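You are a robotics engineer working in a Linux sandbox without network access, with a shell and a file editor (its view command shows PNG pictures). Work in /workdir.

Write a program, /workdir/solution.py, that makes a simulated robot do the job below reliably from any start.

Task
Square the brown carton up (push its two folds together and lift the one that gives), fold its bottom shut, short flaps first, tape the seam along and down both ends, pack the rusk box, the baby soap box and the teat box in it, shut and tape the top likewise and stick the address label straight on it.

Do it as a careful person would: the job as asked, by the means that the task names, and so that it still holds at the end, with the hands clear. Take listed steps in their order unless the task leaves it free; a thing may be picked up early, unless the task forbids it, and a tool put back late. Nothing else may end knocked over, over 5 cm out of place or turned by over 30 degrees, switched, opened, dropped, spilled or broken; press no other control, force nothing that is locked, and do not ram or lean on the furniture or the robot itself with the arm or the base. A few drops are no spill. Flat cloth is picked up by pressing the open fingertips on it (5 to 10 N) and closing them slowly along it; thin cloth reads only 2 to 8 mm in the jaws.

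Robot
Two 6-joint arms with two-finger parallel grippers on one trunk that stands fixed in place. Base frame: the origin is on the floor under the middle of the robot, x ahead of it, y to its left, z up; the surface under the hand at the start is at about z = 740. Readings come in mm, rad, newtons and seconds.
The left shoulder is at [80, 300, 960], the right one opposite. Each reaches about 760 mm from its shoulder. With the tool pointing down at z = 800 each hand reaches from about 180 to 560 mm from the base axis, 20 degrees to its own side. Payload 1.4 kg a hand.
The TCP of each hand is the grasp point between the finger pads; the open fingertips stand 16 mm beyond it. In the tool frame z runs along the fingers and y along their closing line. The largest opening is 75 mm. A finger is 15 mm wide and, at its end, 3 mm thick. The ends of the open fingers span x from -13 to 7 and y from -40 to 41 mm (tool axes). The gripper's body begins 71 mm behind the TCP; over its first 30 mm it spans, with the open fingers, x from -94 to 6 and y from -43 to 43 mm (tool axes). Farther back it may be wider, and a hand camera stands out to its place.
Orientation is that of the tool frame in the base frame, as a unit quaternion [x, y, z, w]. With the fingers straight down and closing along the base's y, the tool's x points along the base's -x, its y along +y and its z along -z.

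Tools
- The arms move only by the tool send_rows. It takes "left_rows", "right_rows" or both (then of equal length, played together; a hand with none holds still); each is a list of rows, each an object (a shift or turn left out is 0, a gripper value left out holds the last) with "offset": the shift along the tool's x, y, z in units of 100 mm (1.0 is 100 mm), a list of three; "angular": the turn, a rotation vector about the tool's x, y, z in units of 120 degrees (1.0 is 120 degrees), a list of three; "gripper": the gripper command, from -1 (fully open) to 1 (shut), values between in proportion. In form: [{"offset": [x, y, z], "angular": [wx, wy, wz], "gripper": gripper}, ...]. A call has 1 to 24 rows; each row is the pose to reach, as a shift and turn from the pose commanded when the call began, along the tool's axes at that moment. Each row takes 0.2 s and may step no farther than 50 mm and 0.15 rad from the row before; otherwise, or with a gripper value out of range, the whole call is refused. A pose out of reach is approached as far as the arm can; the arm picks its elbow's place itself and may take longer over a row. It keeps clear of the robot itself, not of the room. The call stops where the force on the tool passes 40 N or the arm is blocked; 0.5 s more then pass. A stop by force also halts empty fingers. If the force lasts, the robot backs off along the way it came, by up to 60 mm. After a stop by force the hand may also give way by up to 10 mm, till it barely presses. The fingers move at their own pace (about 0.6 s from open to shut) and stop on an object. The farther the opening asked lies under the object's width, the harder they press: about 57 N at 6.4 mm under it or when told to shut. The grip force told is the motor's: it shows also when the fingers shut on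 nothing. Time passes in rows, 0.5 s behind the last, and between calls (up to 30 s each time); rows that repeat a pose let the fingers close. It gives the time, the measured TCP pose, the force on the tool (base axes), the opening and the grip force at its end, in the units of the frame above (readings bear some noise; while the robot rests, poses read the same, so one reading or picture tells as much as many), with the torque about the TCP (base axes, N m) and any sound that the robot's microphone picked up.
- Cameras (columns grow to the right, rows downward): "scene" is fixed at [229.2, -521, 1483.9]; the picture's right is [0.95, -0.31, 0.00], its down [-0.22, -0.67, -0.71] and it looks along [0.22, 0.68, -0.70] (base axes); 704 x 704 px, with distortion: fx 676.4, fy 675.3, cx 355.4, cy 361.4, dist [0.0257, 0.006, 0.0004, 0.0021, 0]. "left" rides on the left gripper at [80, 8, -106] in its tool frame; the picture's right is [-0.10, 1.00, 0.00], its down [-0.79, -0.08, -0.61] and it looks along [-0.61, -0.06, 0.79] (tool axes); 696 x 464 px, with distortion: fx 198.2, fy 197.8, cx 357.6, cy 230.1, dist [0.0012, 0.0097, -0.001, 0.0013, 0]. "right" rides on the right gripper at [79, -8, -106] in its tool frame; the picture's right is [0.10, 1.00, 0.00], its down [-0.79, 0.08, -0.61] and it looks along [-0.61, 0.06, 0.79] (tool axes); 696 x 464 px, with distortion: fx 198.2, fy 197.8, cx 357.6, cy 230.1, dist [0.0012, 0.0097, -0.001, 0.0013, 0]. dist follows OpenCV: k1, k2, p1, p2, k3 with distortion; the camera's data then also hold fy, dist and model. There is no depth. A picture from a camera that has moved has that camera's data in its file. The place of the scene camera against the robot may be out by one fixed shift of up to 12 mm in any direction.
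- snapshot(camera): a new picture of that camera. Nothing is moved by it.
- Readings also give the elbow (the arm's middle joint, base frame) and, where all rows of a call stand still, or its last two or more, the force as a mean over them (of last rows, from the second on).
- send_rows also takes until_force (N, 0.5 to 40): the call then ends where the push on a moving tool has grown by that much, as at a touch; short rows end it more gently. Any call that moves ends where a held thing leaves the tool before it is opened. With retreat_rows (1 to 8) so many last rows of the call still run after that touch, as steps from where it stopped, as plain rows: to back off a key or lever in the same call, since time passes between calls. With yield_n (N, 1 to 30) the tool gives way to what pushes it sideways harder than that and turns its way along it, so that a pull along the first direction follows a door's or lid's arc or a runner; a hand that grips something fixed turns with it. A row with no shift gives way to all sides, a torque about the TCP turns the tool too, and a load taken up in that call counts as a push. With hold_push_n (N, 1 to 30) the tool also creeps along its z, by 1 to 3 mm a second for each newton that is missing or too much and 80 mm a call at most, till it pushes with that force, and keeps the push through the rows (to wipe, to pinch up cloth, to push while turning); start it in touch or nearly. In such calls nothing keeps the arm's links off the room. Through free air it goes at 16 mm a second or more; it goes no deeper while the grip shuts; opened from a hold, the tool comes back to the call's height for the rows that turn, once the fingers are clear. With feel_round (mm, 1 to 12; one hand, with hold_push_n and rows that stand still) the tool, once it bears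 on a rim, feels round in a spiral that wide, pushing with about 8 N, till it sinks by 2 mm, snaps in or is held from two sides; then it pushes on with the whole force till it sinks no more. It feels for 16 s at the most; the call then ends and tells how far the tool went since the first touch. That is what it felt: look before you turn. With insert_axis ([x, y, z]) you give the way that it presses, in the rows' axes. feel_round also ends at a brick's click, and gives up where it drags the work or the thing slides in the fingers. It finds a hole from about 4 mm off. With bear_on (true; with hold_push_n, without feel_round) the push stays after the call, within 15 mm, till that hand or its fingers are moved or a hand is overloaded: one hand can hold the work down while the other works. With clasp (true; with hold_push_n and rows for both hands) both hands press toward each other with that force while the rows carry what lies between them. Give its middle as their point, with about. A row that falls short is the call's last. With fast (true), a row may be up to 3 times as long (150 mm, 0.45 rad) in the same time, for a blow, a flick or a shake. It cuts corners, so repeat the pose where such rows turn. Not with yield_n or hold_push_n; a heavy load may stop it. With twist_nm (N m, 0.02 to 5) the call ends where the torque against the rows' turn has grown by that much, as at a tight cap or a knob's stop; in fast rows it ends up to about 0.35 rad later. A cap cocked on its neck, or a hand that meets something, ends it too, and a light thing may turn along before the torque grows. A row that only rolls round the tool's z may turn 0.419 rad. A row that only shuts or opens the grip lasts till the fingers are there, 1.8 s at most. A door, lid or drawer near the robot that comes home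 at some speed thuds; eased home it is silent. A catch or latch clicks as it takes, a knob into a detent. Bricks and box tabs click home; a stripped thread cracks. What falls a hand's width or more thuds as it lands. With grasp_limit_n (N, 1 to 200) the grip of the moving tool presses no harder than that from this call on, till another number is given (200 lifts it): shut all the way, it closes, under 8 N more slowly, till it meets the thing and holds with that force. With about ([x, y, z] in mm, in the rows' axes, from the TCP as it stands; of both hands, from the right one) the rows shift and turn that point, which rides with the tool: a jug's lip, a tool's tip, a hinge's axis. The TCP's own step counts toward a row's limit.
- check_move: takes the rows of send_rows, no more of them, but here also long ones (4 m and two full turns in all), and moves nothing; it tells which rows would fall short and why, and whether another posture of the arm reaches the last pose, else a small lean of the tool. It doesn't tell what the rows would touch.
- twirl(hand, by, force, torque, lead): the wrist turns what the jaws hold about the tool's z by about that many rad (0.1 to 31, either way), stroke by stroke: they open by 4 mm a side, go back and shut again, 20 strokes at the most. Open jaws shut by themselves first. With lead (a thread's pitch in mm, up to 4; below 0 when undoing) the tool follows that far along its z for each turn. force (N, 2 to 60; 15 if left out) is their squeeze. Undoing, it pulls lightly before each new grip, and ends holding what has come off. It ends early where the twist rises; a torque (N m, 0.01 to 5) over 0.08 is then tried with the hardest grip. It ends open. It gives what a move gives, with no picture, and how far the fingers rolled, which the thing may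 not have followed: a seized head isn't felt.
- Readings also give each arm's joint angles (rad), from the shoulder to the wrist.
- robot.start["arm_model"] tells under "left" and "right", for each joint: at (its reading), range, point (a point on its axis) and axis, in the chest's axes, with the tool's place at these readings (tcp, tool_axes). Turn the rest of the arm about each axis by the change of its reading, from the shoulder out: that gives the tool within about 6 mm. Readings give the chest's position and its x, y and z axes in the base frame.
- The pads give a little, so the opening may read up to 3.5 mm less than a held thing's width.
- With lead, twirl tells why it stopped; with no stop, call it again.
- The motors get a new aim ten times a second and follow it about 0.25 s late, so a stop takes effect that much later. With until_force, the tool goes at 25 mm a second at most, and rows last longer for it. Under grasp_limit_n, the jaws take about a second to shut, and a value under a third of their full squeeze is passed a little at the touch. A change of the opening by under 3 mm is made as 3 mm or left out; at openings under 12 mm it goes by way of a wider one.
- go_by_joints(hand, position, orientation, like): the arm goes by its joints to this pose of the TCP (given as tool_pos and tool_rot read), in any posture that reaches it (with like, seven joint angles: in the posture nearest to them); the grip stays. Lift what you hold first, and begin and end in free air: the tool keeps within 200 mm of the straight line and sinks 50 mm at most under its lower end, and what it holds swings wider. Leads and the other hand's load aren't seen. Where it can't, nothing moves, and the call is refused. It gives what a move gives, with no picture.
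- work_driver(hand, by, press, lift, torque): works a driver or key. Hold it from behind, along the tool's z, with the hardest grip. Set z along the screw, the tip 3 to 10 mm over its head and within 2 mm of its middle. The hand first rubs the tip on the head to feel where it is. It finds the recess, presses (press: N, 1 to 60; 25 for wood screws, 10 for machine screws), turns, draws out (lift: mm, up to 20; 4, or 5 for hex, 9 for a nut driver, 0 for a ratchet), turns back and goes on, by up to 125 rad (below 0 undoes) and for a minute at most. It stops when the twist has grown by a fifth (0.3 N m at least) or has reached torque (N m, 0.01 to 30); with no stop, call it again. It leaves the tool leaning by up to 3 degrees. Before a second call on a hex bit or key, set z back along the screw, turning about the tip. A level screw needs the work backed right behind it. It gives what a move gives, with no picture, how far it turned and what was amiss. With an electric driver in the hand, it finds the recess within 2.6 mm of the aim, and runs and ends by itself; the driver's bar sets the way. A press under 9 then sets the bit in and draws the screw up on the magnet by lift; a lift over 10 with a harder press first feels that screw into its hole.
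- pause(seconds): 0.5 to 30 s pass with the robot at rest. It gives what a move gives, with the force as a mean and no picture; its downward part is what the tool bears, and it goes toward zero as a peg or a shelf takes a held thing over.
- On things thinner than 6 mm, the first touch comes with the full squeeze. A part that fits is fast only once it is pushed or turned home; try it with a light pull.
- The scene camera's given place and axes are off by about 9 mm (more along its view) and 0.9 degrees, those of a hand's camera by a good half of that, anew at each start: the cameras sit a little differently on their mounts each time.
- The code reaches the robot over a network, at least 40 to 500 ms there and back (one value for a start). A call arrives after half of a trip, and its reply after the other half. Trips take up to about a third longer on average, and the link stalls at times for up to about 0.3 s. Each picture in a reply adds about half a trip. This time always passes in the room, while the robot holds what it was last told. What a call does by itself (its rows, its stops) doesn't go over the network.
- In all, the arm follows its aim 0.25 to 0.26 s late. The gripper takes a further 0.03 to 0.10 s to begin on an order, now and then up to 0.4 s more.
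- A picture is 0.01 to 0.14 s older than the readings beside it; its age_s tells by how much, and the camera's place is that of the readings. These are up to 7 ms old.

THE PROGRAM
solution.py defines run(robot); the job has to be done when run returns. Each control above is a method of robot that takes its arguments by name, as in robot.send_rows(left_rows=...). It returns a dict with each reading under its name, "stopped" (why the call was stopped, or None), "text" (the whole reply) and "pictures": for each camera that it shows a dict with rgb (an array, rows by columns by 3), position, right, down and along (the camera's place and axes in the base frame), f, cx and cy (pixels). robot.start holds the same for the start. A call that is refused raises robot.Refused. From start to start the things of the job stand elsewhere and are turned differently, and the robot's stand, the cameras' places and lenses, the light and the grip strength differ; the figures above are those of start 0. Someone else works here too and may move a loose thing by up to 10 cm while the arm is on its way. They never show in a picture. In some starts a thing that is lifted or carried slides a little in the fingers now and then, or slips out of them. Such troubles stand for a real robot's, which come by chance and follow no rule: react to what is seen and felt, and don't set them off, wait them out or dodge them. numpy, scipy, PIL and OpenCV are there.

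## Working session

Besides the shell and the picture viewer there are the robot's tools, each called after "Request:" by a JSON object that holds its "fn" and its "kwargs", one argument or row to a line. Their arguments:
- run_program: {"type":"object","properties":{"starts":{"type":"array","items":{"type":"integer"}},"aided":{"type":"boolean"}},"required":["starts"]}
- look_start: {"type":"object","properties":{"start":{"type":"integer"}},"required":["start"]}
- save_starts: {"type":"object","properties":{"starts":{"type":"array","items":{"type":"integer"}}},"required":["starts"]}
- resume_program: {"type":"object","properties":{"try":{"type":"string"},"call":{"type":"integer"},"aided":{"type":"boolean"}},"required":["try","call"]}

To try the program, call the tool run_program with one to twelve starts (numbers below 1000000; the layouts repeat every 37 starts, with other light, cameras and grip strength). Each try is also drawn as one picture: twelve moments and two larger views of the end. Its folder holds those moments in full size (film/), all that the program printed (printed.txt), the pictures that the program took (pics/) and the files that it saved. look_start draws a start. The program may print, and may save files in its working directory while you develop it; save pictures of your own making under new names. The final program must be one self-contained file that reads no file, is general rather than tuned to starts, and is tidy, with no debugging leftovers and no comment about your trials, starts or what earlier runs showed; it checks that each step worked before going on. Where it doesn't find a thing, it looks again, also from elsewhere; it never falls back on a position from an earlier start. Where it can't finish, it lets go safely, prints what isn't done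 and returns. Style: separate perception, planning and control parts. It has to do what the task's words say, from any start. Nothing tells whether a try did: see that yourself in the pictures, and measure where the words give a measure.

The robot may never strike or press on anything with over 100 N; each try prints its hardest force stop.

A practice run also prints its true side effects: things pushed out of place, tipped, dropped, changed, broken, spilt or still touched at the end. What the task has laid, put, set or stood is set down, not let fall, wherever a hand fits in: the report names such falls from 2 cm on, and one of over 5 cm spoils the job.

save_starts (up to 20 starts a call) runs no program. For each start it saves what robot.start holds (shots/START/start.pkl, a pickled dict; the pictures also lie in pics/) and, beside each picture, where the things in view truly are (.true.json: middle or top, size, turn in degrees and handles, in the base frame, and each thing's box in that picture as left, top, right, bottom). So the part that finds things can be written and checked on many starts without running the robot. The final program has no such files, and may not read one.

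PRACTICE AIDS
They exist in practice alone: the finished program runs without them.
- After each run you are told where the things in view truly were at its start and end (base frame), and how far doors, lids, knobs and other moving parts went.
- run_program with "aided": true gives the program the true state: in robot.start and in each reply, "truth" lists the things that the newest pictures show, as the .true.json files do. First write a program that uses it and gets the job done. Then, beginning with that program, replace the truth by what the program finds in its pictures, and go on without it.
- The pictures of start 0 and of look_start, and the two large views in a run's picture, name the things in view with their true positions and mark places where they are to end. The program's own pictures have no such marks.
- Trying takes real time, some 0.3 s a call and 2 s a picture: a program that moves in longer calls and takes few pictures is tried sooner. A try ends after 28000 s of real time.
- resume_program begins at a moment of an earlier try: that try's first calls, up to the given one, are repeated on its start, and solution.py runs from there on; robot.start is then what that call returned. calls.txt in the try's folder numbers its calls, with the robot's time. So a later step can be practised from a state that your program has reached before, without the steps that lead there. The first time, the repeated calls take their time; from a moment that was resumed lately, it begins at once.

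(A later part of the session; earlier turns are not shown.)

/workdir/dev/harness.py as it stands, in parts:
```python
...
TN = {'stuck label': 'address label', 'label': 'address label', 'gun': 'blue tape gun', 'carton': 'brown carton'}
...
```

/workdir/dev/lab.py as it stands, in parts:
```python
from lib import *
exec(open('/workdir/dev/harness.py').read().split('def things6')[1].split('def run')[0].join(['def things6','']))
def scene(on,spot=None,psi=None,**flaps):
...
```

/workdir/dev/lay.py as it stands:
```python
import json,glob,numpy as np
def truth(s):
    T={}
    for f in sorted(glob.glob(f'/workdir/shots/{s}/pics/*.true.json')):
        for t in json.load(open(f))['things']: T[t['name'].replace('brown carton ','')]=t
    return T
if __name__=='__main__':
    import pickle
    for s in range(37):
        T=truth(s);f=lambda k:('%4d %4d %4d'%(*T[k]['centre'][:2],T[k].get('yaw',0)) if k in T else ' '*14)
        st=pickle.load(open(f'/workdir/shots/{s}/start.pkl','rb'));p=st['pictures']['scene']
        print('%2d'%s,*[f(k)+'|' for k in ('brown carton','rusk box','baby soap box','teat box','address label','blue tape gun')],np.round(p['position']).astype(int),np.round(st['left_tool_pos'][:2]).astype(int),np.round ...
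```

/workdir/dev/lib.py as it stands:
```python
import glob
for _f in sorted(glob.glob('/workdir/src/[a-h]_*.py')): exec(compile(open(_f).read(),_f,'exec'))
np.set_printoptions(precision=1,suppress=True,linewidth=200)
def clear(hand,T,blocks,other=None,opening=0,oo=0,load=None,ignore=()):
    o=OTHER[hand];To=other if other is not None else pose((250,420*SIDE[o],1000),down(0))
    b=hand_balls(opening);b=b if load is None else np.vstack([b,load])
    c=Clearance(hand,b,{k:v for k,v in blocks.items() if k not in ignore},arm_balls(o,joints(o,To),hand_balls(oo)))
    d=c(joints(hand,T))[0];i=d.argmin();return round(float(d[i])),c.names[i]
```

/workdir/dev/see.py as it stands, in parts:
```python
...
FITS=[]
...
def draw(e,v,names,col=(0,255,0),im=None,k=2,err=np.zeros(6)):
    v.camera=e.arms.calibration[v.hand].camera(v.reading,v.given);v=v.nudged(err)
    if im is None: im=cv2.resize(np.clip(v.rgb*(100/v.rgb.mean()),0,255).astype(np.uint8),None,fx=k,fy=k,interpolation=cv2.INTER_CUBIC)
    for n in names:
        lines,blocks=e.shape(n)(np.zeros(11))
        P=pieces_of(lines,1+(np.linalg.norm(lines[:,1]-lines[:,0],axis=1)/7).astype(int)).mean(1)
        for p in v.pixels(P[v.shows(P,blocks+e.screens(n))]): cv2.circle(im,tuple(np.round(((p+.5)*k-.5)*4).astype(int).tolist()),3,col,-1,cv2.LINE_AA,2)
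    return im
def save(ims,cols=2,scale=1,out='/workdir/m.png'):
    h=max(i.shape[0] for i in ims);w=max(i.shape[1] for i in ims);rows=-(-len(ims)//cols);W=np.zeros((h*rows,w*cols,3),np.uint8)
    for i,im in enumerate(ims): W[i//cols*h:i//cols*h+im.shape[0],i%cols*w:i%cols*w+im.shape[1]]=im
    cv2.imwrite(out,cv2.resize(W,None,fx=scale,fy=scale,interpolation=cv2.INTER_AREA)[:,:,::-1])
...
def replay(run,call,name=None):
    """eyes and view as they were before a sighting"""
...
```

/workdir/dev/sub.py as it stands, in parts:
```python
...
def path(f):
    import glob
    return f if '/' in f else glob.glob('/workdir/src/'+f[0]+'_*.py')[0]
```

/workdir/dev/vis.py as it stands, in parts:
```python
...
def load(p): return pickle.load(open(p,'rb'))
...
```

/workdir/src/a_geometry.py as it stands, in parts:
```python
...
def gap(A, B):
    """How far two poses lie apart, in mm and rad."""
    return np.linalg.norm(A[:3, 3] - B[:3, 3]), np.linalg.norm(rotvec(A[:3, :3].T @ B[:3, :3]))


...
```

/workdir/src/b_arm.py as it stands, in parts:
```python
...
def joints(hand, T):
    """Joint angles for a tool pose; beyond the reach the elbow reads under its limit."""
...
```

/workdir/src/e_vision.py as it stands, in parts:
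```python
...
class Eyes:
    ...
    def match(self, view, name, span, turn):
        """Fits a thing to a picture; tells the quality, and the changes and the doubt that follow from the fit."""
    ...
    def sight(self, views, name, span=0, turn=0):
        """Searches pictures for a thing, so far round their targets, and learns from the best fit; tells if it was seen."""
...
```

```bash
cd /workdir && sed -i 's/except Exception: log(.*/except Exception as e: log("FAIL", repr(e), *[f"{f.name}:{f.lineno}" for f in traceback.extract_tb(e.__traceback__)[3:]])/' dev/harness.py; sed -n 40,54p runs/082_start6/who.txt | cut -c1-200; cat > /tmp/t.py <<'E'
import sys;sys.path.insert(0,'/workdir/dev')
from see import *
for c in (41,43,48,49,50):
    st=pickle.load(open(f'runs/082_start6/st/{c}.pkl','rb'));print(c,st['aim'][RIGHT][:3,3],st['command'][RIGHT][:3,3],joints(RIGHT,st['command'][RIGHT])*100)
ims=[]
e,v=replay('082_start6',42);print(v.reading[:3,3]);ims.append(draw(e,v,['carton'],k=1))
for r,c,n in (('082_start11',3,'label'),('082_start11',5,'label'),('082_start11',12,'label')):
    e,v=replay(r,c,n);q,ch,_=e.match(v,*v.args);print(v.args,[(round(float(f[2]),2),(f[3][[0,1,5]]-[500,0,0]).astype(int).tolist()) for f in FITS],v.truth.get(TN[n],{}).get('centre'))
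    lib.GOOD_FIT=0;e.sight([v],*v.args)
    ims.append(draw(e,v,[n],k=1))
save(ims,2,.8)
E
python3 /tmp/t.py
```

```text
40 115 send_rows square_up:1256 trial:1793 
41 116 send_rows approach:1202 square_up:1257 
42 116 snapshot approach:1203 square_up:1257 
43 118 send_rows approach:1205 square_up:1257 
44 119 send_rows bar_left_fold:1237 square_up:1258 
45 123 send_rows bar_left_fold:1238 square_up:1258 
46 125 send_rows bar_left_fold:1240 square_up:1258 
47 128 send_rows bar_left_fold:1244 square_up:1258 
48 129 send_rows bar_left_fold:1245 square_up:1258 
49 131 send_rows open_folds:1219 square_up:1258 
50 134 send_rows open_folds:1223 square_up:1258 
51 135 send_rows open_folds:1223 square_up:1258 
52 136 send_rows open_folds:1223 square_up:1258 
53 137 send_rows open_folds:1223 square_up:1258 
54 138 send_rows open_folds:1223 square_up:1258 
41 [ 353.8 -357.6  836.7] [ 353.8 -360.3  836.8] [-37.6  50.8 183.6  92.9 114.6 -42.8]
43 [ 351.7 -357.8  836.7] [ 351.6 -360.5  836.8] [-37.9  50.2 184.5  92.7 114.7 -43.1]
48 [ 351.7 -357.8  836.7] [ 351.6 -360.5  836.8] [-37.9  50.2 184.5  92.7 114.7 -43.1]
49 [ 351.7 -356.6  750.7] [ 351.8 -359.4  750.6] [-37.6  70.7 192.4  64.2 114.6 -42.8]
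50 [ 351.7 -352.8  867.6] [ 351.6 -355.4  867.8] [-36.6  44.  180.2 102.7 114.5 -41.7]
[  79.6 -132.   877.8]
('label', 230, 60) [(0.0, [-500, 0, 0]), (0.15, [393, 162, 0])] [620.0, 190.0, 815.0]
('label', 230, 60) [(0.0, [-500, 0, 0]), (0.03, [666, -89, 60]), (0.02, [666, -89, -40]), (0.04, [645, 100, -60])] [620.0, 190.0, 815.0]
('label', 230, 60) [(0.0, [-500, 0, 0]), (0.28, [82, -416, 0]), (0.27, [94, -392, 0])] [620.0, 190.0, 815.0]
```

View /workdir/m.png

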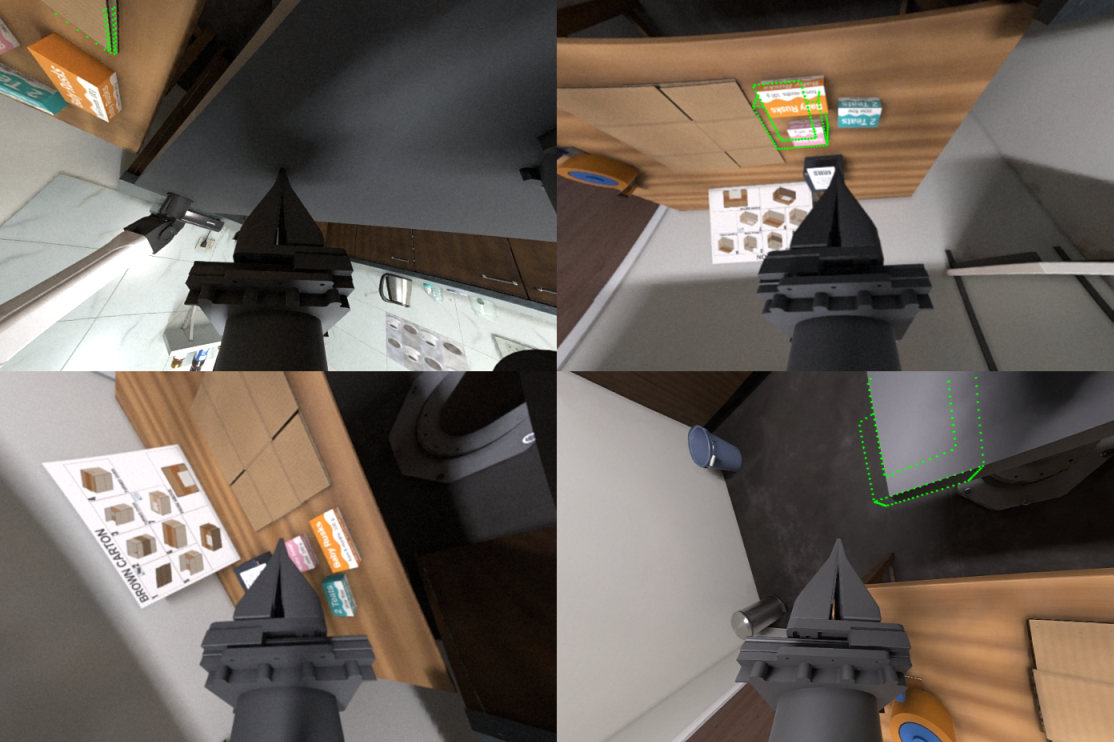

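```bash
cd /workdir && cat > /tmp/t.py <<'E'
import sys;sys.path.insert(0,'/workdir/dev')
from see import *
for r in ('082_start6','082_start3'):
  for c in sorted({int(f.split('/')[-1].split('_')[0]) for f in glob.glob(f'runs/{r}/v/*_*.pkl')}):
    st=pickle.load(open(glob.glob(f'runs/{r}/v/{c}_*.pkl')[0],'rb'));h=st['view']['hand']
    if h==RIGHT and c<30: print(r,c,st['command'][h][:3,3],np.array(gap(st['command'][h],st['view']['reading'])),np.degrees(joints(h,st['command'][h])).round(),np.degrees(joints(h,st['view']['reading'])).round())
E
python3 /tmp/t.py; sed -n 14,17p runs/082_start6/calls.txt | cut -c1-200
```

```text
082_start6 8 [ 203.9 -480.2  917.5] [337.7   1. ] [-31.  16. 111.  71. 119.   3.] [ 0. 20. 96. 65. 71. 70.]
082_start6 10 [ 203.9 -480.2  917.5] [194.3   1.2] [-31.  16. 111.  71. 119.   3.] [-23.  16.  91.  70.  95.  67.]
082_start6 12 [ 203.9 -480.2  917.5] [2.5 0. ] [-31.  16. 111.  71. 119.   3.] [-31.  16. 111.  71. 119.   4.]
082_start6 15 [ 380.4 -188.4  967.5] [1.5 0. ] [ 5. 17. 91. 67. 69. 34.] [ 5. 17. 91. 67. 70. 34.]
082_start6 18 [157.3 -98.2 969. ] [11.   0.2] [106.  -9. 135.  69. 135. -88.] [102.  -8. 134.  68. 132. -83.]
082_start6 21 [ 281.8 -307.6  975. ] [168.6   2.8] [-45. -12. 137.  68.  43.  87.] [ 44. -13. 140.  65.  94. -16.]
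082_start6 23 [ 312.8 -461.3  954.6] [418.3   2.9] [-55. -11. 131.  36.  62.  69.] [ 60. -21. 132.  63.  54. -27.]
082_start6 26 [ 425.9 -302.   912.2] [413.6   2. ] [ 21.  42.  83.  75. 133. -41.] [127. -51. 157.  44. 116. -37.]
082_start3 8 [ 203.9 -480.2  917.5] [337.3   1. ] [-31.  16. 111.  71. 119.   3.] [-0. 20. 96. 65. 70. 69.]
082_start3 10 [ 203.9 -480.2  917.5] [194.5   1.2] [-31.  16. 111.  71. 119.   3.] [-23.  16.  91.  70.  95.  67.]
082_start3 12 [ 203.9 -480.2  917.5] [1.7 0. ] [-31.  16. 111.  71. 119.   3.] [-32.  16. 111.  71. 119.   3.]
082_start3 15 [ 332.3 -302.   996.5] [2.1 0. ] [-19.   2. 104.  68.  59.   3.] [-19.   2. 104.  68.  59.   3.]
082_start3 18 [ 234.  -168.1  978. ] [2.1 0. ] [ 83. -27. 147.  53. 140. -82.] [ 83. -26. 147.  53. 140. -81.]
082_start3 21 [ 252.2 -259.7  964.4] [80.5  3. ] [-32. -56. 157.  53.  51. 108.] [ 40. -37. 149.  52. 107. -17.]
082_start3 23 [ 335.8 -467.  1012.8] [267.5   3.1] [-50.  -8. 113.  52.  67.  75.] [ 40. -37. 149.  52. 107. -17.]
082_start3 26 [ 484.4 -331.1  923.8] [272.   1.] [ 17.  46.  76.  77. 138. -86.] [ 74. -25. 166.  35. 137. -54.]
14 55.6 s send_rows
15 56.0 s snapshot
16 62.5 s send_rows
17 64.6 s send_rows
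```

```bash
cd /workdir; ls; wc -l src/*; cat src/a_geometry.py src/b_arm.py
```

```text
dev
m1.png
m2.png
pics
runs
shots
solution.py
src
start0
trial.py
  128 src/a_geometry.py
  140 src/b_arm.py
  177 src/c_room.py
  138 src/d_control.py
  386 src/e_vision.py
  208 src/f_poses.py
  441 src/g_job.py
 1618 total
"""Sets up, packs, tapes and labels a carton with two arms.

The parts, in order: geometry, arm model, room model and path planning,
control, perception, the steps of the job.  Lengths are in mm, forces in N
and angles in degrees, but joint angles in rad.  Poses are 4 x 4 matrices.
"""
import copy

import cv2
import numpy as np
from scipy.ndimage import maximum_filter
from scipy.spatial.distance import cdist
from scipy.spatial.transform import Rotation


class Trouble(Exception):
    """A step could not be done or did not have its effect."""


# ---------------------------------------------------------------- geometry

X, Y, Z = np.eye(3)
FINGERTIP = np.array([0.0, 0.0, 16.0])


def unit(v):
    v = np.asarray(v, float)
    return v / np.linalg.norm(v, axis=-1, keepdims=True)


def sind(deg):
    return np.sin(np.radians(deg))


def cosd(deg):
    return np.cos(np.radians(deg))


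def wrap(deg, period=360):
    return (deg + period / 2) % period - period / 2


def heading(v):
    return np.degrees(np.arctan2(v[1], v[0]))


def toward(deg):
    return np.array([cosd(deg), sind(deg), 0.0])


def rot(axis, deg):
    return Rotation.from_rotvec(unit(axis) * np.radians(deg)).as_matrix()


def rotvec(R):
    return Rotation.from_matrix(R).as_rotvec()


def frame(z, x):
    """The rotation with this z axis and its x axis as near to x as can be."""
    z = unit(z)
    x = unit(np.asarray(x, float) - np.dot(x, z) * z)
    return np.column_stack([x, np.cross(z, x), z])


def pose(p, R=np.eye(3)):
    T = np.eye(4)
    T[:3, :3], T[:3, 3] = R, p
    return T


def inv(T):
    return pose(-T[:3, :3].T @ T[:3, 3], T[:3, :3].T)


def app(T, p):
    return np.asarray(p, float) @ T[:3, :3].T + T[:3, 3]


def moved(T, shift):
    return pose(shift) @ T


def raised(T, height):
    return moved(T, Z * height)


def backed(T, length):
    return T @ pose(-Z * length)


def nudged(T, change):
    """The pose, shifted by three numbers and turned in its place by three more, a rotation vector."""
    return pose(T[:3, 3] + change[:3], Rotation.from_rotvec(np.radians(change[3:6])).as_matrix() @ T[:3, :3])


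def change_from(A, B):
    return np.r_[B[:3, 3] - A[:3, 3], np.degrees(rotvec(B[:3, :3] @ A[:3, :3].T))]


def between(A, B, f):
    turn = Rotation.from_rotvec(rotvec(A[:3, :3].T @ B[:3, :3]) * f).as_matrix()
    return pose(A[:3, 3] + f * (B[:3, 3] - A[:3, 3]), A[:3, :3] @ turn)


def gap(A, B):
    """How far two poses lie apart, in mm and rad."""
    return np.linalg.norm(A[:3, 3] - B[:3, 3]), np.linalg.norm(rotvec(A[:3, :3].T @ B[:3, :3]))


def put(point, R, at=FINGERTIP):
    """The tool pose with rotation R that brings the tool's point 'at' to 'point'."""
    return pose(np.asarray(point, float) - R @ np.asarray(at, float), R)


def tip_of(T):
    return app(T, FINGERTIP)


def down(yaw=0.0):
    """Fingers straight down, the hand camera on the side opposite to yaw."""
    return frame(-Z, -toward(yaw))


def aimed(tilt, yaw, roll=0.0):
    """Fingers tilted from straight down toward yaw, then rolled about themselves."""
    z = -Z * cosd(tilt) + toward(yaw) * sind(tilt)
    return rot(z, roll) @ frame(z, -toward(yaw) * cosd(tilt) - Z * sind(tilt))
# --------------------------------------------------------------- arm model

HANDS = LEFT, RIGHT = "left", "right"
SIDE = {LEFT: 1, RIGHT: -1}
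OTHER = {LEFT: RIGHT, RIGHT: LEFT}
UPPER_ARM, FOREARM, WRIST, HAND, HAND_OFFSET, SHOULDER_OFFSET = 264.0, 252.2, 74.0, 166.3, 44.0, 20.0
ELBOW_BEND = 0.2404
JOINT_LOW = np.array([-2.583, -1.536, ELBOW_BEND, -1.536, 0.035, -2.059])
JOINT_HIGH = np.array([3.019, 2.059, 3.054, 1.536, 3.107, 2.059])
JOINT_STIFFNESS = np.array([300, 300, 300, 14, 14.5, 12.0])     # N m per rad


def arm_base(hand):
    return np.array([60.0, 300.0 * SIDE[hand], 960.0])


def joints(hand, T):
    """Joint angles for a tool pose; beyond the reach the elbow reads under its limit."""
    side, x, z = SIDE[hand], T[:3, 0], T[:3, 2]
    wrist = T[:3, 3] - HAND * z - HAND_OFFSET * x - arm_base(hand)
    azimuth = np.arctan2(wrist[1], wrist[0])
    out = np.array([np.cos(azimuth), np.sin(azimuth), 0.0])
    across = np.array([-out[1], out[0], 0.0])
    pitch = (np.arctan2(z @ out, z[2]) + 1.07) % (2 * np.pi) - 1.07
    link = np.sin(pitch) * out + np.cos(pitch) * Z
    span = wrist - WRIST * link - SHOULDER_OFFSET * out
    length = np.linalg.norm(span)
    elbow = np.arccos(np.clip((length ** 2 - UPPER_ARM ** 2 - FOREARM ** 2) / (2 * UPPER_ARM * FOREARM), -1, 1))
    shoulder = np.arctan2(span @ out, span[2]) - np.arctan2(FOREARM * np.sin(elbow), UPPER_ARM + FOREARM * np.cos(elbow))
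    elbow += ELBOW_BEND - max(0.0, length - UPPER_ARM - FOREARM) / 100
    x0 = np.cross(across, link)
    roll = np.arctan2(x @ np.cross(z, x0), x @ x0)
    return np.array([-side * azimuth, shoulder, elbow, pitch - shoulder - elbow,
                     np.pi / 2 + side * np.arcsin(np.clip(z @ across, -1, 1)), -side * roll])


def chain(hand, q):
    """Tool poses, joint axes and points on these axes for rows of joint angles."""
    q, side = np.asarray(q, float)[..., None], SIDE[hand]
    azimuth, yaw, roll = -side * q[..., 0, :], side * (q[..., 4, :] - np.pi / 2), -side * q[..., 5, :]
    out = np.cos(azimuth) * X + np.sin(azimuth) * Y
    across = np.cos(azimuth) * Y - np.sin(azimuth) * X
    upper, fore, link = (np.sin(a) * out + np.cos(a) * Z for a in (
        q[..., 1, :], q[..., 1, :] + q[..., 2, :] - ELBOW_BEND, q[..., 1:4, :].sum(-2)))
    base = arm_base(hand) + 0 * out
    shoulder = base + SHOULDER_OFFSET * out
    elbow = shoulder + UPPER_ARM * upper
    wrist = elbow + FOREARM * fore
    hub = wrist + WRIST * link
    z = np.cos(yaw) * link + np.sin(yaw) * across
    x0 = np.cross(across, link)
    x = np.cos(roll) * x0 + np.sin(roll) * np.cross(z, x0)
    T = np.zeros(out.shape[:-1] + (4, 4))
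    T[..., :3, :] = np.stack([x, np.cross(z, x), z, hub + HAND * z + HAND_OFFSET * x], -1)
    T[..., 3, 3] = 1
    axes = np.stack([0 * out - side * Z, across, across, across, -side * x0, -side * z], -2)
    return T, axes, np.stack([base, shoulder, elbow, wrist, hub, hub], -2)


def tool_pose(hand, q):
    return chain(hand, q)[0]


def leeway(hand, T):
    """The least room (rad) that a joint has left in this pose; below 0 it is out of reach."""
    q = joints(hand, T)
    return min((q - JOINT_LOW).min(), (JOINT_HIGH - q).min())


def eased(hand, T):
    """The pose, with the fingers tipped away from the shoulder as far as the arm's reach asks."""
    across = np.cross(T[:3, 3] - arm_base(hand), Z)
    tipped = [pose(T[:3, 3], rot(across, deg) @ T[:3, :3]) for deg in range(0, 45, 2)]
    return next((E for E in tipped if leeway(hand, E) > 0.15), T)


def jacobian(hand, q, point):
    """Metres that a point of the tool moves for each rad of each joint (6 x 3)."""
    _, axes, points = chain(hand, q)
    return np.cross(axes, np.asarray(point, float) - points) / 1000


def wind_up(hand, q, loads):
    """How far the joints' aims must lie beyond q for the tool to exert loads [(force, point)]."""
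    return sum((jacobian(hand, q, p) @ np.asarray(f, float) for f, p in loads), np.zeros(6)) / JOINT_STIFFNESS


class Calibration:
    """How an arm truly differs from its readings: the joints' offsets, a shift of its base, a shift and turn of its camera."""

    SPREAD = np.array([0.5, 0.6, 0.8, 3.5, 2, 2, 2, 2, 2, 3.5, 3.5, 3.5, 0.35, 0.35, 0.35])

    def __init__(self, hand, errors=np.zeros(15)):
        self.hand, self.errors, self.offsets = hand, errors, np.radians(errors[:6])
        home = pose(arm_base(hand) + 220 * X, down())
        self.shift = errors[6:9] + (home - tool_pose(hand, joints(hand, home) + self.offsets))[:3, 3]

    def nudged(self, change):
        return Calibration(self.hand, self.errors + change)

    def true(self, reading):
        return moved(tool_pose(self.hand, joints(self.hand, reading) + self.offsets), self.shift)

    def camera(self, reading, given):
        return self.true(reading) @ inv(reading) @ given @ nudged(np.eye(4), self.errors[9:])

    def command(self, T):
        """What to command for the true pose T; at a joint's limit only the fingertips' place is made good."""
        exact = tool_pose(self.hand, joints(self.hand, moved(T, -self.shift)) - self.offsets)
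        for part in np.linspace(0, 1, 6):
            command = between(exact, T, part)
            command = moved(command, tip_of(T) - tip_of(self.true(command)))
            if leeway(self.hand, command) > 0.02:
                return command
        if leeway(self.hand, T) < 0:
            raise Trouble(f"out of the {self.hand} arm's reach")
        return T


def hand_balls(opening):
    """The hand as rows of x, y, z and radius in the tool frame."""
    balls = []
    for z, thick, x0 in ((15, 1.5, -8), (5, 3.5, -13), (-10, 6.5, -20), (-25, 12, -33), (-40, 18, -52), (-55, 24, -78)):
        for x in np.linspace(x0, 7, 2 if z > -20 else 4):
            balls += [(x, side * (opening / 2 + y), z, 0) for side in (-1, 1) for y in (0, thick)]
    balls += [(x, y, z, 0) for z in (-71, -101) for x in np.linspace(-94, 6, 5) for y in np.linspace(-50, 50, 5)]
    balls += [(-44, 0, z, 35) for z in (-120, -145, -170)] + [(x, 0, x / 6 - 125, 6) for x in (10, 35, 60)]
    return np.array(balls + [(-95, 0, -166, 33), (84, 0, -112, 20)], float)


def arm_balls(hand, q, tool_balls):
    """Centres (rows of q x balls x 3) and radii of the balls that cover a hand and its arm."""
    T, _, points = chain(hand, np.atleast_2d(q))
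    centres = [tool_balls[:, :3] @ T[:, :3, :3].transpose(0, 2, 1) + T[:, None, :3, 3]]
    radii = [tool_balls[:, 3]]
    for joint, radius, parts in ((1, 45, np.linspace(0.4, 1, 5)), (2, 40, np.linspace(0, 1, 8)), (3, 40, np.linspace(0, 1, 3))):
        a, b = points[:, None, joint], points[:, None, joint + 1]
        centres.append(a + (b - a) * parts[:, None])
        radii.append(np.full(len(parts), radius))
    return np.concatenate(centres, 1), np.concatenate(radii)
```

```bash
cd /workdir; cat src/c_room.py src/d_control.py
```

```text
# -------------------------------------------- room model and path planning

TABLE = 740.0
HALF_LENGTH, HALF_WIDTH, HALF_HEIGHT, CARD, FLAP = 110.0, 75.0, 50.5, 3.5, 76.0
SIDES = {"near short": -X, "far short": X, "near long": -Y, "far long": Y}
CARTON_PARTS = ("carton", *SIDES)
GOODS = {"rusk box": (125, 55, 40), "teat box": (90, 48, 40), "baby soap box": (85, 55, 32)}
THINGS = (*GOODS, "label", "gun", "carton")
SIZES = {**GOODS, "gun": (307, 125, 58), "label": (114, 76, 0.2), "stuck label": (114, 76, 0.2)}
FEEDER = (118, 120, 75)


def block(T, size):
    return T, np.asarray(size, float) / 2


# The fixed parts of the workplace, in the frame of the label as it waits on its feeder.
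FITTINGS = {"feeder": block(pose((26, 0, -38)), FEEDER),
            "instructions": block(pose((192, -256, 57), rot(Y, 28)), (6, 420, 300)),
            "worktop": block(pose((-640, 590, 0)), (640, 600, 180)),
            "corner shelf": block(pose((100, 600, 225)), (360, 420, 50)),
            "shelves": block(pose((100, 0, 900)), (360, 1800, 600))}


def flap_frame(C, side, deg, end=1):
    """A flap's frame: x along its hinge, y to its free edge, z out of its outer face."""
    n = SIDES[side]
    half, inset = (HALF_LENGTH, CARD) if n[0] else (HALF_WIDTH, 0)
    y, z = end * Z * cosd(deg) - n * sind(deg), n * cosd(deg) + end * Z * sind(deg)
    return C @ pose(n * (half + CARD / 2) + Z * end * (HALF_HEIGHT - inset), frame(z, np.cross(y, z)))


def lying_pose(F, deg):
    """The carton on its front wall, opened by deg; F lies under that wall's middle, with x toward the top."""
    return F @ pose((0, -HALF_WIDTH * cosd(deg), CARD + HALF_WIDTH * sind(deg)), frame(-X, -Y))


class Carton:
    """The erected carton: x along its length, z out of the end that is being worked on."""

    def __init__(self, T, other_end_open, skew=0.0):
        self.pose = T
        self.skew = skew        # how far the short walls are turned clockwise from square
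        self.flaps = dict.fromkeys(SIDES, 0.0)
        self.other_end_open = other_end_open

    def squared_about(self, side):
        """The pose of a square carton that shares this wall."""
        wall, turn = SIDES[side] * (HALF_LENGTH, HALF_WIDTH, 0), rot(Z, -self.skew)
        return self.pose @ (pose(wall, turn) @ pose(-wall) if "short" in side else pose(turn @ wall - wall))

    def nudged(self, change):
        """A copy with changes to its pose (six numbers), its skew and its four flaps."""
        other = Carton(nudged(self.pose, change), self.other_end_open, self.skew + change[6])
        other.flaps = {side: deg + more for (side, deg), more in zip(self.flaps.items(), change[7:])}
        return other

    def panels(self):
        """Each wall and each flap as a thin block."""
        panels = []
        for side, n in SIDES.items():
            C = self.squared_about(side)
            distance, half = (HALF_LENGTH, HALF_WIDTH) if n[0] else (HALF_WIDTH, HALF_LENGTH)
            panels.append(block(C @ pose(n * (distance + CARD / 2), frame(n, Z)), (2 * HALF_HEIGHT, 2 * half, CARD)))
            for F in flap_frame(C, side, self.flaps[side]), flap_frame(C, side, 0 if self.other_end_open else 90, -1):
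                panels.append(block(F @ pose(Y * FLAP / 2), (2 * half - 8 * abs(n[0]), FLAP, CARD)))
        return panels

    def blocks(self):
        below = FLAP if self.other_end_open else CARD
        half = HALF_LENGTH + HALF_WIDTH * abs(sind(self.skew)) + CARD, HALF_WIDTH * cosd(self.skew) + CARD, HALF_HEIGHT
        parts = {"carton": block(self.pose @ pose(-Z * below / 2), 2 * np.array(half) + Z * below)}
        for side, deg in self.flaps.items():
            width = 2 * (HALF_WIDTH if SIDES[side][0] else HALF_LENGTH)
            parts[side] = block(flap_frame(self.squared_about(side), side, deg) @ pose(Y * FLAP / 2), (width, FLAP, CARD))
        return parts


class Room:
    """What stands in the arms' way, as blocks (pose, half size) by name."""

    def __init__(self):
        self.things = {"table": block(pose((500, 0, TABLE - 50)), (2000, 2000, 100)),
                       "stand": block(pose((45, 0, 820)), (246, 866, 80)),
                       "mast": block(pose((-62, 0, 1200)), (80, 80, 700))}
        self.carton = None

    def place(self, name, T):
        self.things[name] = block(T, SIZES[name])
        if name == "label":
            self.things.update({part: (T @ at, half) for part, (at, half) in FITTINGS.items()})

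    def lay_out(self, name, F):
        """Notes a thing as it lies before the work, at the frame F on the table."""
        if name == "carton":
            self.carton = Carton(lying_pose(F, 2), True, 88)
        else:
            self.place(name, raised(F, FEEDER[2] if name == "label" else SIZES[name][2] / 2))

    def take_out(self, name):
        if name == "carton":
            self.carton = None
        for part in (name, *FITTINGS) if name == "label" else (name,):
            self.things.pop(part, None)

    def blocks(self):
        return {**self.things, **(self.carton.blocks() if self.carton else {})}


class Clearance:
    """Distances of one arm, with what it holds, from each block and from the other arm."""

    def __init__(self, hand, tool_balls, blocks, other_arm):
        self.hand, self.tool_balls, self.other_arm = hand, tool_balls, other_arm
        self.names = [*blocks, "other arm"]
        frames = np.array([inv(T) for T, _ in blocks.values()], np.float32)
        self.axes = frames[:, :3, :3].reshape(-1, 3).T
        self.origins = frames[:, :3, 3].ravel()
        self.halves = np.array([half for _, half in blocks.values()], np.float32).ravel()

    def __call__(self, q):
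        centres, radii = arm_balls(self.hand, q, self.tool_balls)
        flat = centres.reshape(-1, 3)
        beyond = np.abs(flat.astype(np.float32) @ self.axes + self.origins) - self.halves
        a, b, c = beyond[:, 0::3], beyond[:, 1::3], beyond[:, 2::3]
        inside = np.minimum(np.maximum(np.maximum(a, b), c), 0)
        to_blocks = np.sqrt(np.maximum(a, 0) ** 2 + np.maximum(b, 0) ** 2 + np.maximum(c, 0) ** 2) + inside
        to_arm = (cdist(flat, self.other_arm[0][0]) - self.other_arm[1]).min(1) - 10
        return (np.c_[to_blocks, to_arm].reshape(len(centres), len(radii), -1) - radii[:, None]).min(1)


JOINT_WEIGHT = np.array([450, 450, 380, 240, 180, 110.0])       # mm of motion per rad


def stride(hand, A, B):
    return np.linalg.norm((joints(hand, A) - joints(hand, B)) * JOINT_WEIGHT)


def plan_path(clearance, start, goal, keep=22.0, tries=500):
    """Joint waypoints from start to goal that keep 'keep' mm from everything, less near the ends."""
    ends = np.array([start, goal])
    at_ends = clearance(ends) - 1.5

    def length(a, b):
        return np.linalg.norm((a - b) * JOINT_WEIGHT, axis=-1)

    def free(a, b):
        line = np.linspace(a, b, int(length(a, b) / 18) + 2)
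        need = np.minimum(keep, (at_ends[:, None] + 0.12 * length(line, ends[:, None])[..., None]).min(0))
        return all((clearance(line[i::4]) >= need[i::4]).all() for i in range(min(4, len(line))))

    if free(start, goal):
        return [start, goal]
    random = np.random.default_rng(0)
    trees = [[[start]], [[goal]]]
    for i in range(tries):
        grown, met = trees[i % 2], trees[1 - i % 2]
        aim = start + (goal - start) * random.random() + random.normal(size=6) * (60 + i / 2) / JOINT_WEIGHT
        aim = np.clip(aim, JOINT_LOW + 0.12, JOINT_HIGH - 0.08)
        branch = min(grown, key=lambda path: length(path[-1], aim))
        step = branch[-1] + (aim - branch[-1]) * min(1, random.uniform(40, 200) / length(branch[-1], aim))
        if not free(branch[-1], step):
            continue
        grown.append(branch + [step])
        nearest = min(met, key=lambda path: length(path[-1], step))
        if free(step, nearest[-1]):
            path = grown[-1] + nearest[::-1]
            return shortened(path[::-1] if i % 2 else path, free)
    raise Trouble(f"no free way for the {clearance.hand} arm")


def shortened(path, free):
    kept, i = [path[0]], 0
    while i < len(path) - 1:
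        i = next(j for j in range(len(path) - 1, i, -1) if j == i + 1 or free(path[i], path[j]))
        kept.append(path[i])
    return kept
# ----------------------------------------------------------------- control

MOST_WIND_UP = np.array([7, 7, 5, 2.8, 2.8, 1.0]) / JOINT_STIFFNESS


class Arms:
    """Moves both arms by poses in the base frame and keeps their readings."""

    def __init__(self, robot, room):
        self.robot, self.room = robot, room
        self.calibration = {hand: Calibration(hand) for hand in HANDS}
        self.reading, self.read, self.opening, self.heard = {}, {}, {}, []
        self.take(robot.start)
        self.command, self.aim = dict(self.reading), dict(self.read)
        self.bias = {hand: np.zeros(6) for hand in HANDS}
        self.load = {hand: np.zeros((0, 4)) for hand in HANDS}

    def take(self, reply):
        for hand in HANDS:
            if hand + "_tool_pos" in reply:
                self.reading[hand] = pose(reply[hand + "_tool_pos"], Rotation.from_quat(reply[hand + "_tool_rot"]).as_matrix())
                self.read[hand] = self.calibration[hand].true(self.reading[hand])
                self.opening[hand] = reply[hand + "_width"]
        self.heard += [line for line in reply.get("text", "").split("\n") if line.startswith("heard")]
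        return reply

    def recalibrate(self, hand, calibration):
        self.calibration[hand] = calibration
        self.read[hand], self.aim[hand] = calibration.true(self.reading[hand]), calibration.true(self.command[hand])

    def rows(self, hand, path, opening):
        rows = []
        for T in path:
            step = inv(self.command[hand]) @ T
            rows.append({"offset": (step[:3, 3] / 100).tolist(), "angular": (rotvec(step[:3, :3]) / np.radians(120)).tolist()})
            if opening is not None:
                rows[-1]["gripper"] = float(np.clip(1 - opening / 37.5, -1, 1))
        return rows

    def play(self, paths, jaws=None, **options):
        """Sends each hand through its poses, one row each."""
        commands = {hand: [self.calibration[hand].command(T) for T in path] for hand, path in paths.items()}
        for i in range(0, max(map(len, paths.values())), 24):
            rows = {hand + "_rows": self.rows(hand, path[i:i + 24], (jaws or {}).get(hand)) for hand, path in commands.items()}
            stopped = self.take(self.robot.send_rows(**rows, **options))["stopped"]
            for hand in paths:
                self.command[hand] = self.reading[hand] if stopped else commands[hand][i:i + 24][-1]
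                self.aim[hand] = self.read[hand] if stopped else paths[hand][i:i + 24][-1]
            if stopped:
                raise Trouble(stopped)

    def lines(self, goals, step=25, turn=0.12, jaws=None, **options):
        """Straight moves of one hand or both through their lists of poses."""
        goals = {hand: [self.aim[hand]] + (way if isinstance(way, list) else [way]) for hand, way in goals.items()}
        paths = {hand: [] for hand in goals}
        for i in range(1, max(map(len, goals.values()))):
            legs = {hand: (way[min(i, len(way)) - 1], way[min(i, len(way) - 1)]) for hand, way in goals.items()}
            count = 1 + int(max(max(np.divide(gap(*leg), (step, turn))) for leg in legs.values()))
            for hand, leg in legs.items():
                paths[hand] += [between(*leg, (k + 1) / count) for k in range(count)]
        self.play(paths, jaws, **options)

    def line(self, hand, way, jaws=None, **options):
        self.lines({hand: way}, jaws={hand: jaws}, **options)

    def grip(self, hand, opening, **options):
        self.play({hand: [self.aim[hand]]}, {hand: opening}, **options)

    def clearance(self, hand, opening=0, ignore=()):
        other = OTHER[hand]
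        balls = {h: np.vstack([hand_balls(max(self.opening[h], opening * (h == hand))), self.load[h]]) for h in HANDS}
        blocks = {name: b for name, b in self.room.blocks().items() if name not in ignore}
        return Clearance(hand, balls[hand], blocks, arm_balls(other, joints(other, self.read[other]), balls[other]))

    def margin(self, hand, poses, opening=0, ignore=()):
        """The least room (mm) that these poses leave to things and to the joints' limits."""
        room = self.clearance(hand, opening, ignore)([joints(hand, T) for T in poses]).min()
        return min(room, 120 * min(leeway(hand, T) for T in poses))

    def travel(self, hand, T, jaws=None, step=40, turn=0.14):
        """Takes a hand to a pose through free air, round whatever is in the way."""
        if leeway(hand, T) < 0:
            raise Trouble(f"out of the {hand} arm's reach")
        if max(np.divide(gap(self.aim[hand], T), (1, 0.01))) < 1:
            return
        way = plan_path(self.clearance(hand, jaws or 0), joints(hand, self.aim[hand]), joints(hand, T))
        path = []
        for a, b in zip(way, way[1:]):
            probe = tool_pose(hand, np.linspace(a, b, 11))
            count = 1 + int(10 * max(max(np.divide(gap(A, B), (step, turn))) for A, B in zip(probe, probe[1:])))
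            path += [*tool_pose(hand, np.linspace(a, b, count + 1)), tool_pose(hand, b)][1:]
        self.bias[hand] = np.zeros(6)
        self.play({hand: path[:-1]}, {hand: jaws})

    def leaning(self, hand, T, loads=()):
        """The aim that puts the soft arm at T while it exerts the loads."""
        q = joints(hand, T)
        if leeway(hand, T) < 0:
            raise Trouble(f"out of the {hand} arm's reach")
        return tool_pose(hand, q + np.clip(wind_up(hand, q, loads) + self.bias[hand], -MOST_WIND_UP, MOST_WIND_UP))

    def servo(self, hand, T, loads=(), along=None, within=4.0, tries=2, step=6, turn=0.06):
        """Moves to T under the expected loads and makes up for what the joints give way; tells the miss."""
        for _ in range(tries):
            self.lines({hand: self.leaning(hand, T, loads), **(along or {})}, step, turn)
            error = joints(hand, T) - joints(hand, self.read[hand])
            self.bias[hand] = np.clip(self.bias[hand] + 0.7 * error, -MOST_WIND_UP, MOST_WIND_UP)
            miss = np.linalg.norm(tip_of(T) - tip_of(self.read[hand]))
            if miss < within:
                break
        return miss

    def settle(self, hand, T):
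        """Moves to T in free air and makes up for the height that the joints' friction leaves it off."""
        self.line(hand, T, step=5)
        for _ in range(3):
            miss = T[2, 3] - self.read[hand][2, 3]
            if abs(miss) > 0.7:
                self.line(hand, raised(self.aim[hand], miss))

    def feel_down(self, hand, T):
        """Presses lightly on what is thought to lie under the tool at T; tells how much higher it is."""
        for depth in (5, 10, 15):
            self.line(hand, raised(T, -depth), step=5)
            found = tip_of(self.read[hand])[2] - tip_of(T)[2]
            if found + depth > 3.5:
                break
        return found

    def push(self, hand):
        """The force that the fingertips exert, reckoned from how far the joints trail their aims."""
        q = joints(hand, self.read[hand])
        weight = 1 / np.array([1, 1, 1, 0.15, 0.15, 0.15])
        torque = (joints(hand, self.aim[hand]) - q) * JOINT_STIFFNESS
        return np.linalg.lstsq(jacobian(hand, q, tip_of(self.read[hand])) * weight[:, None], torque * weight, rcond=None)[0]

    def picture(self, camera):
        return self.take(self.robot.snapshot(camera=camera))["pictures"][camera]
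```

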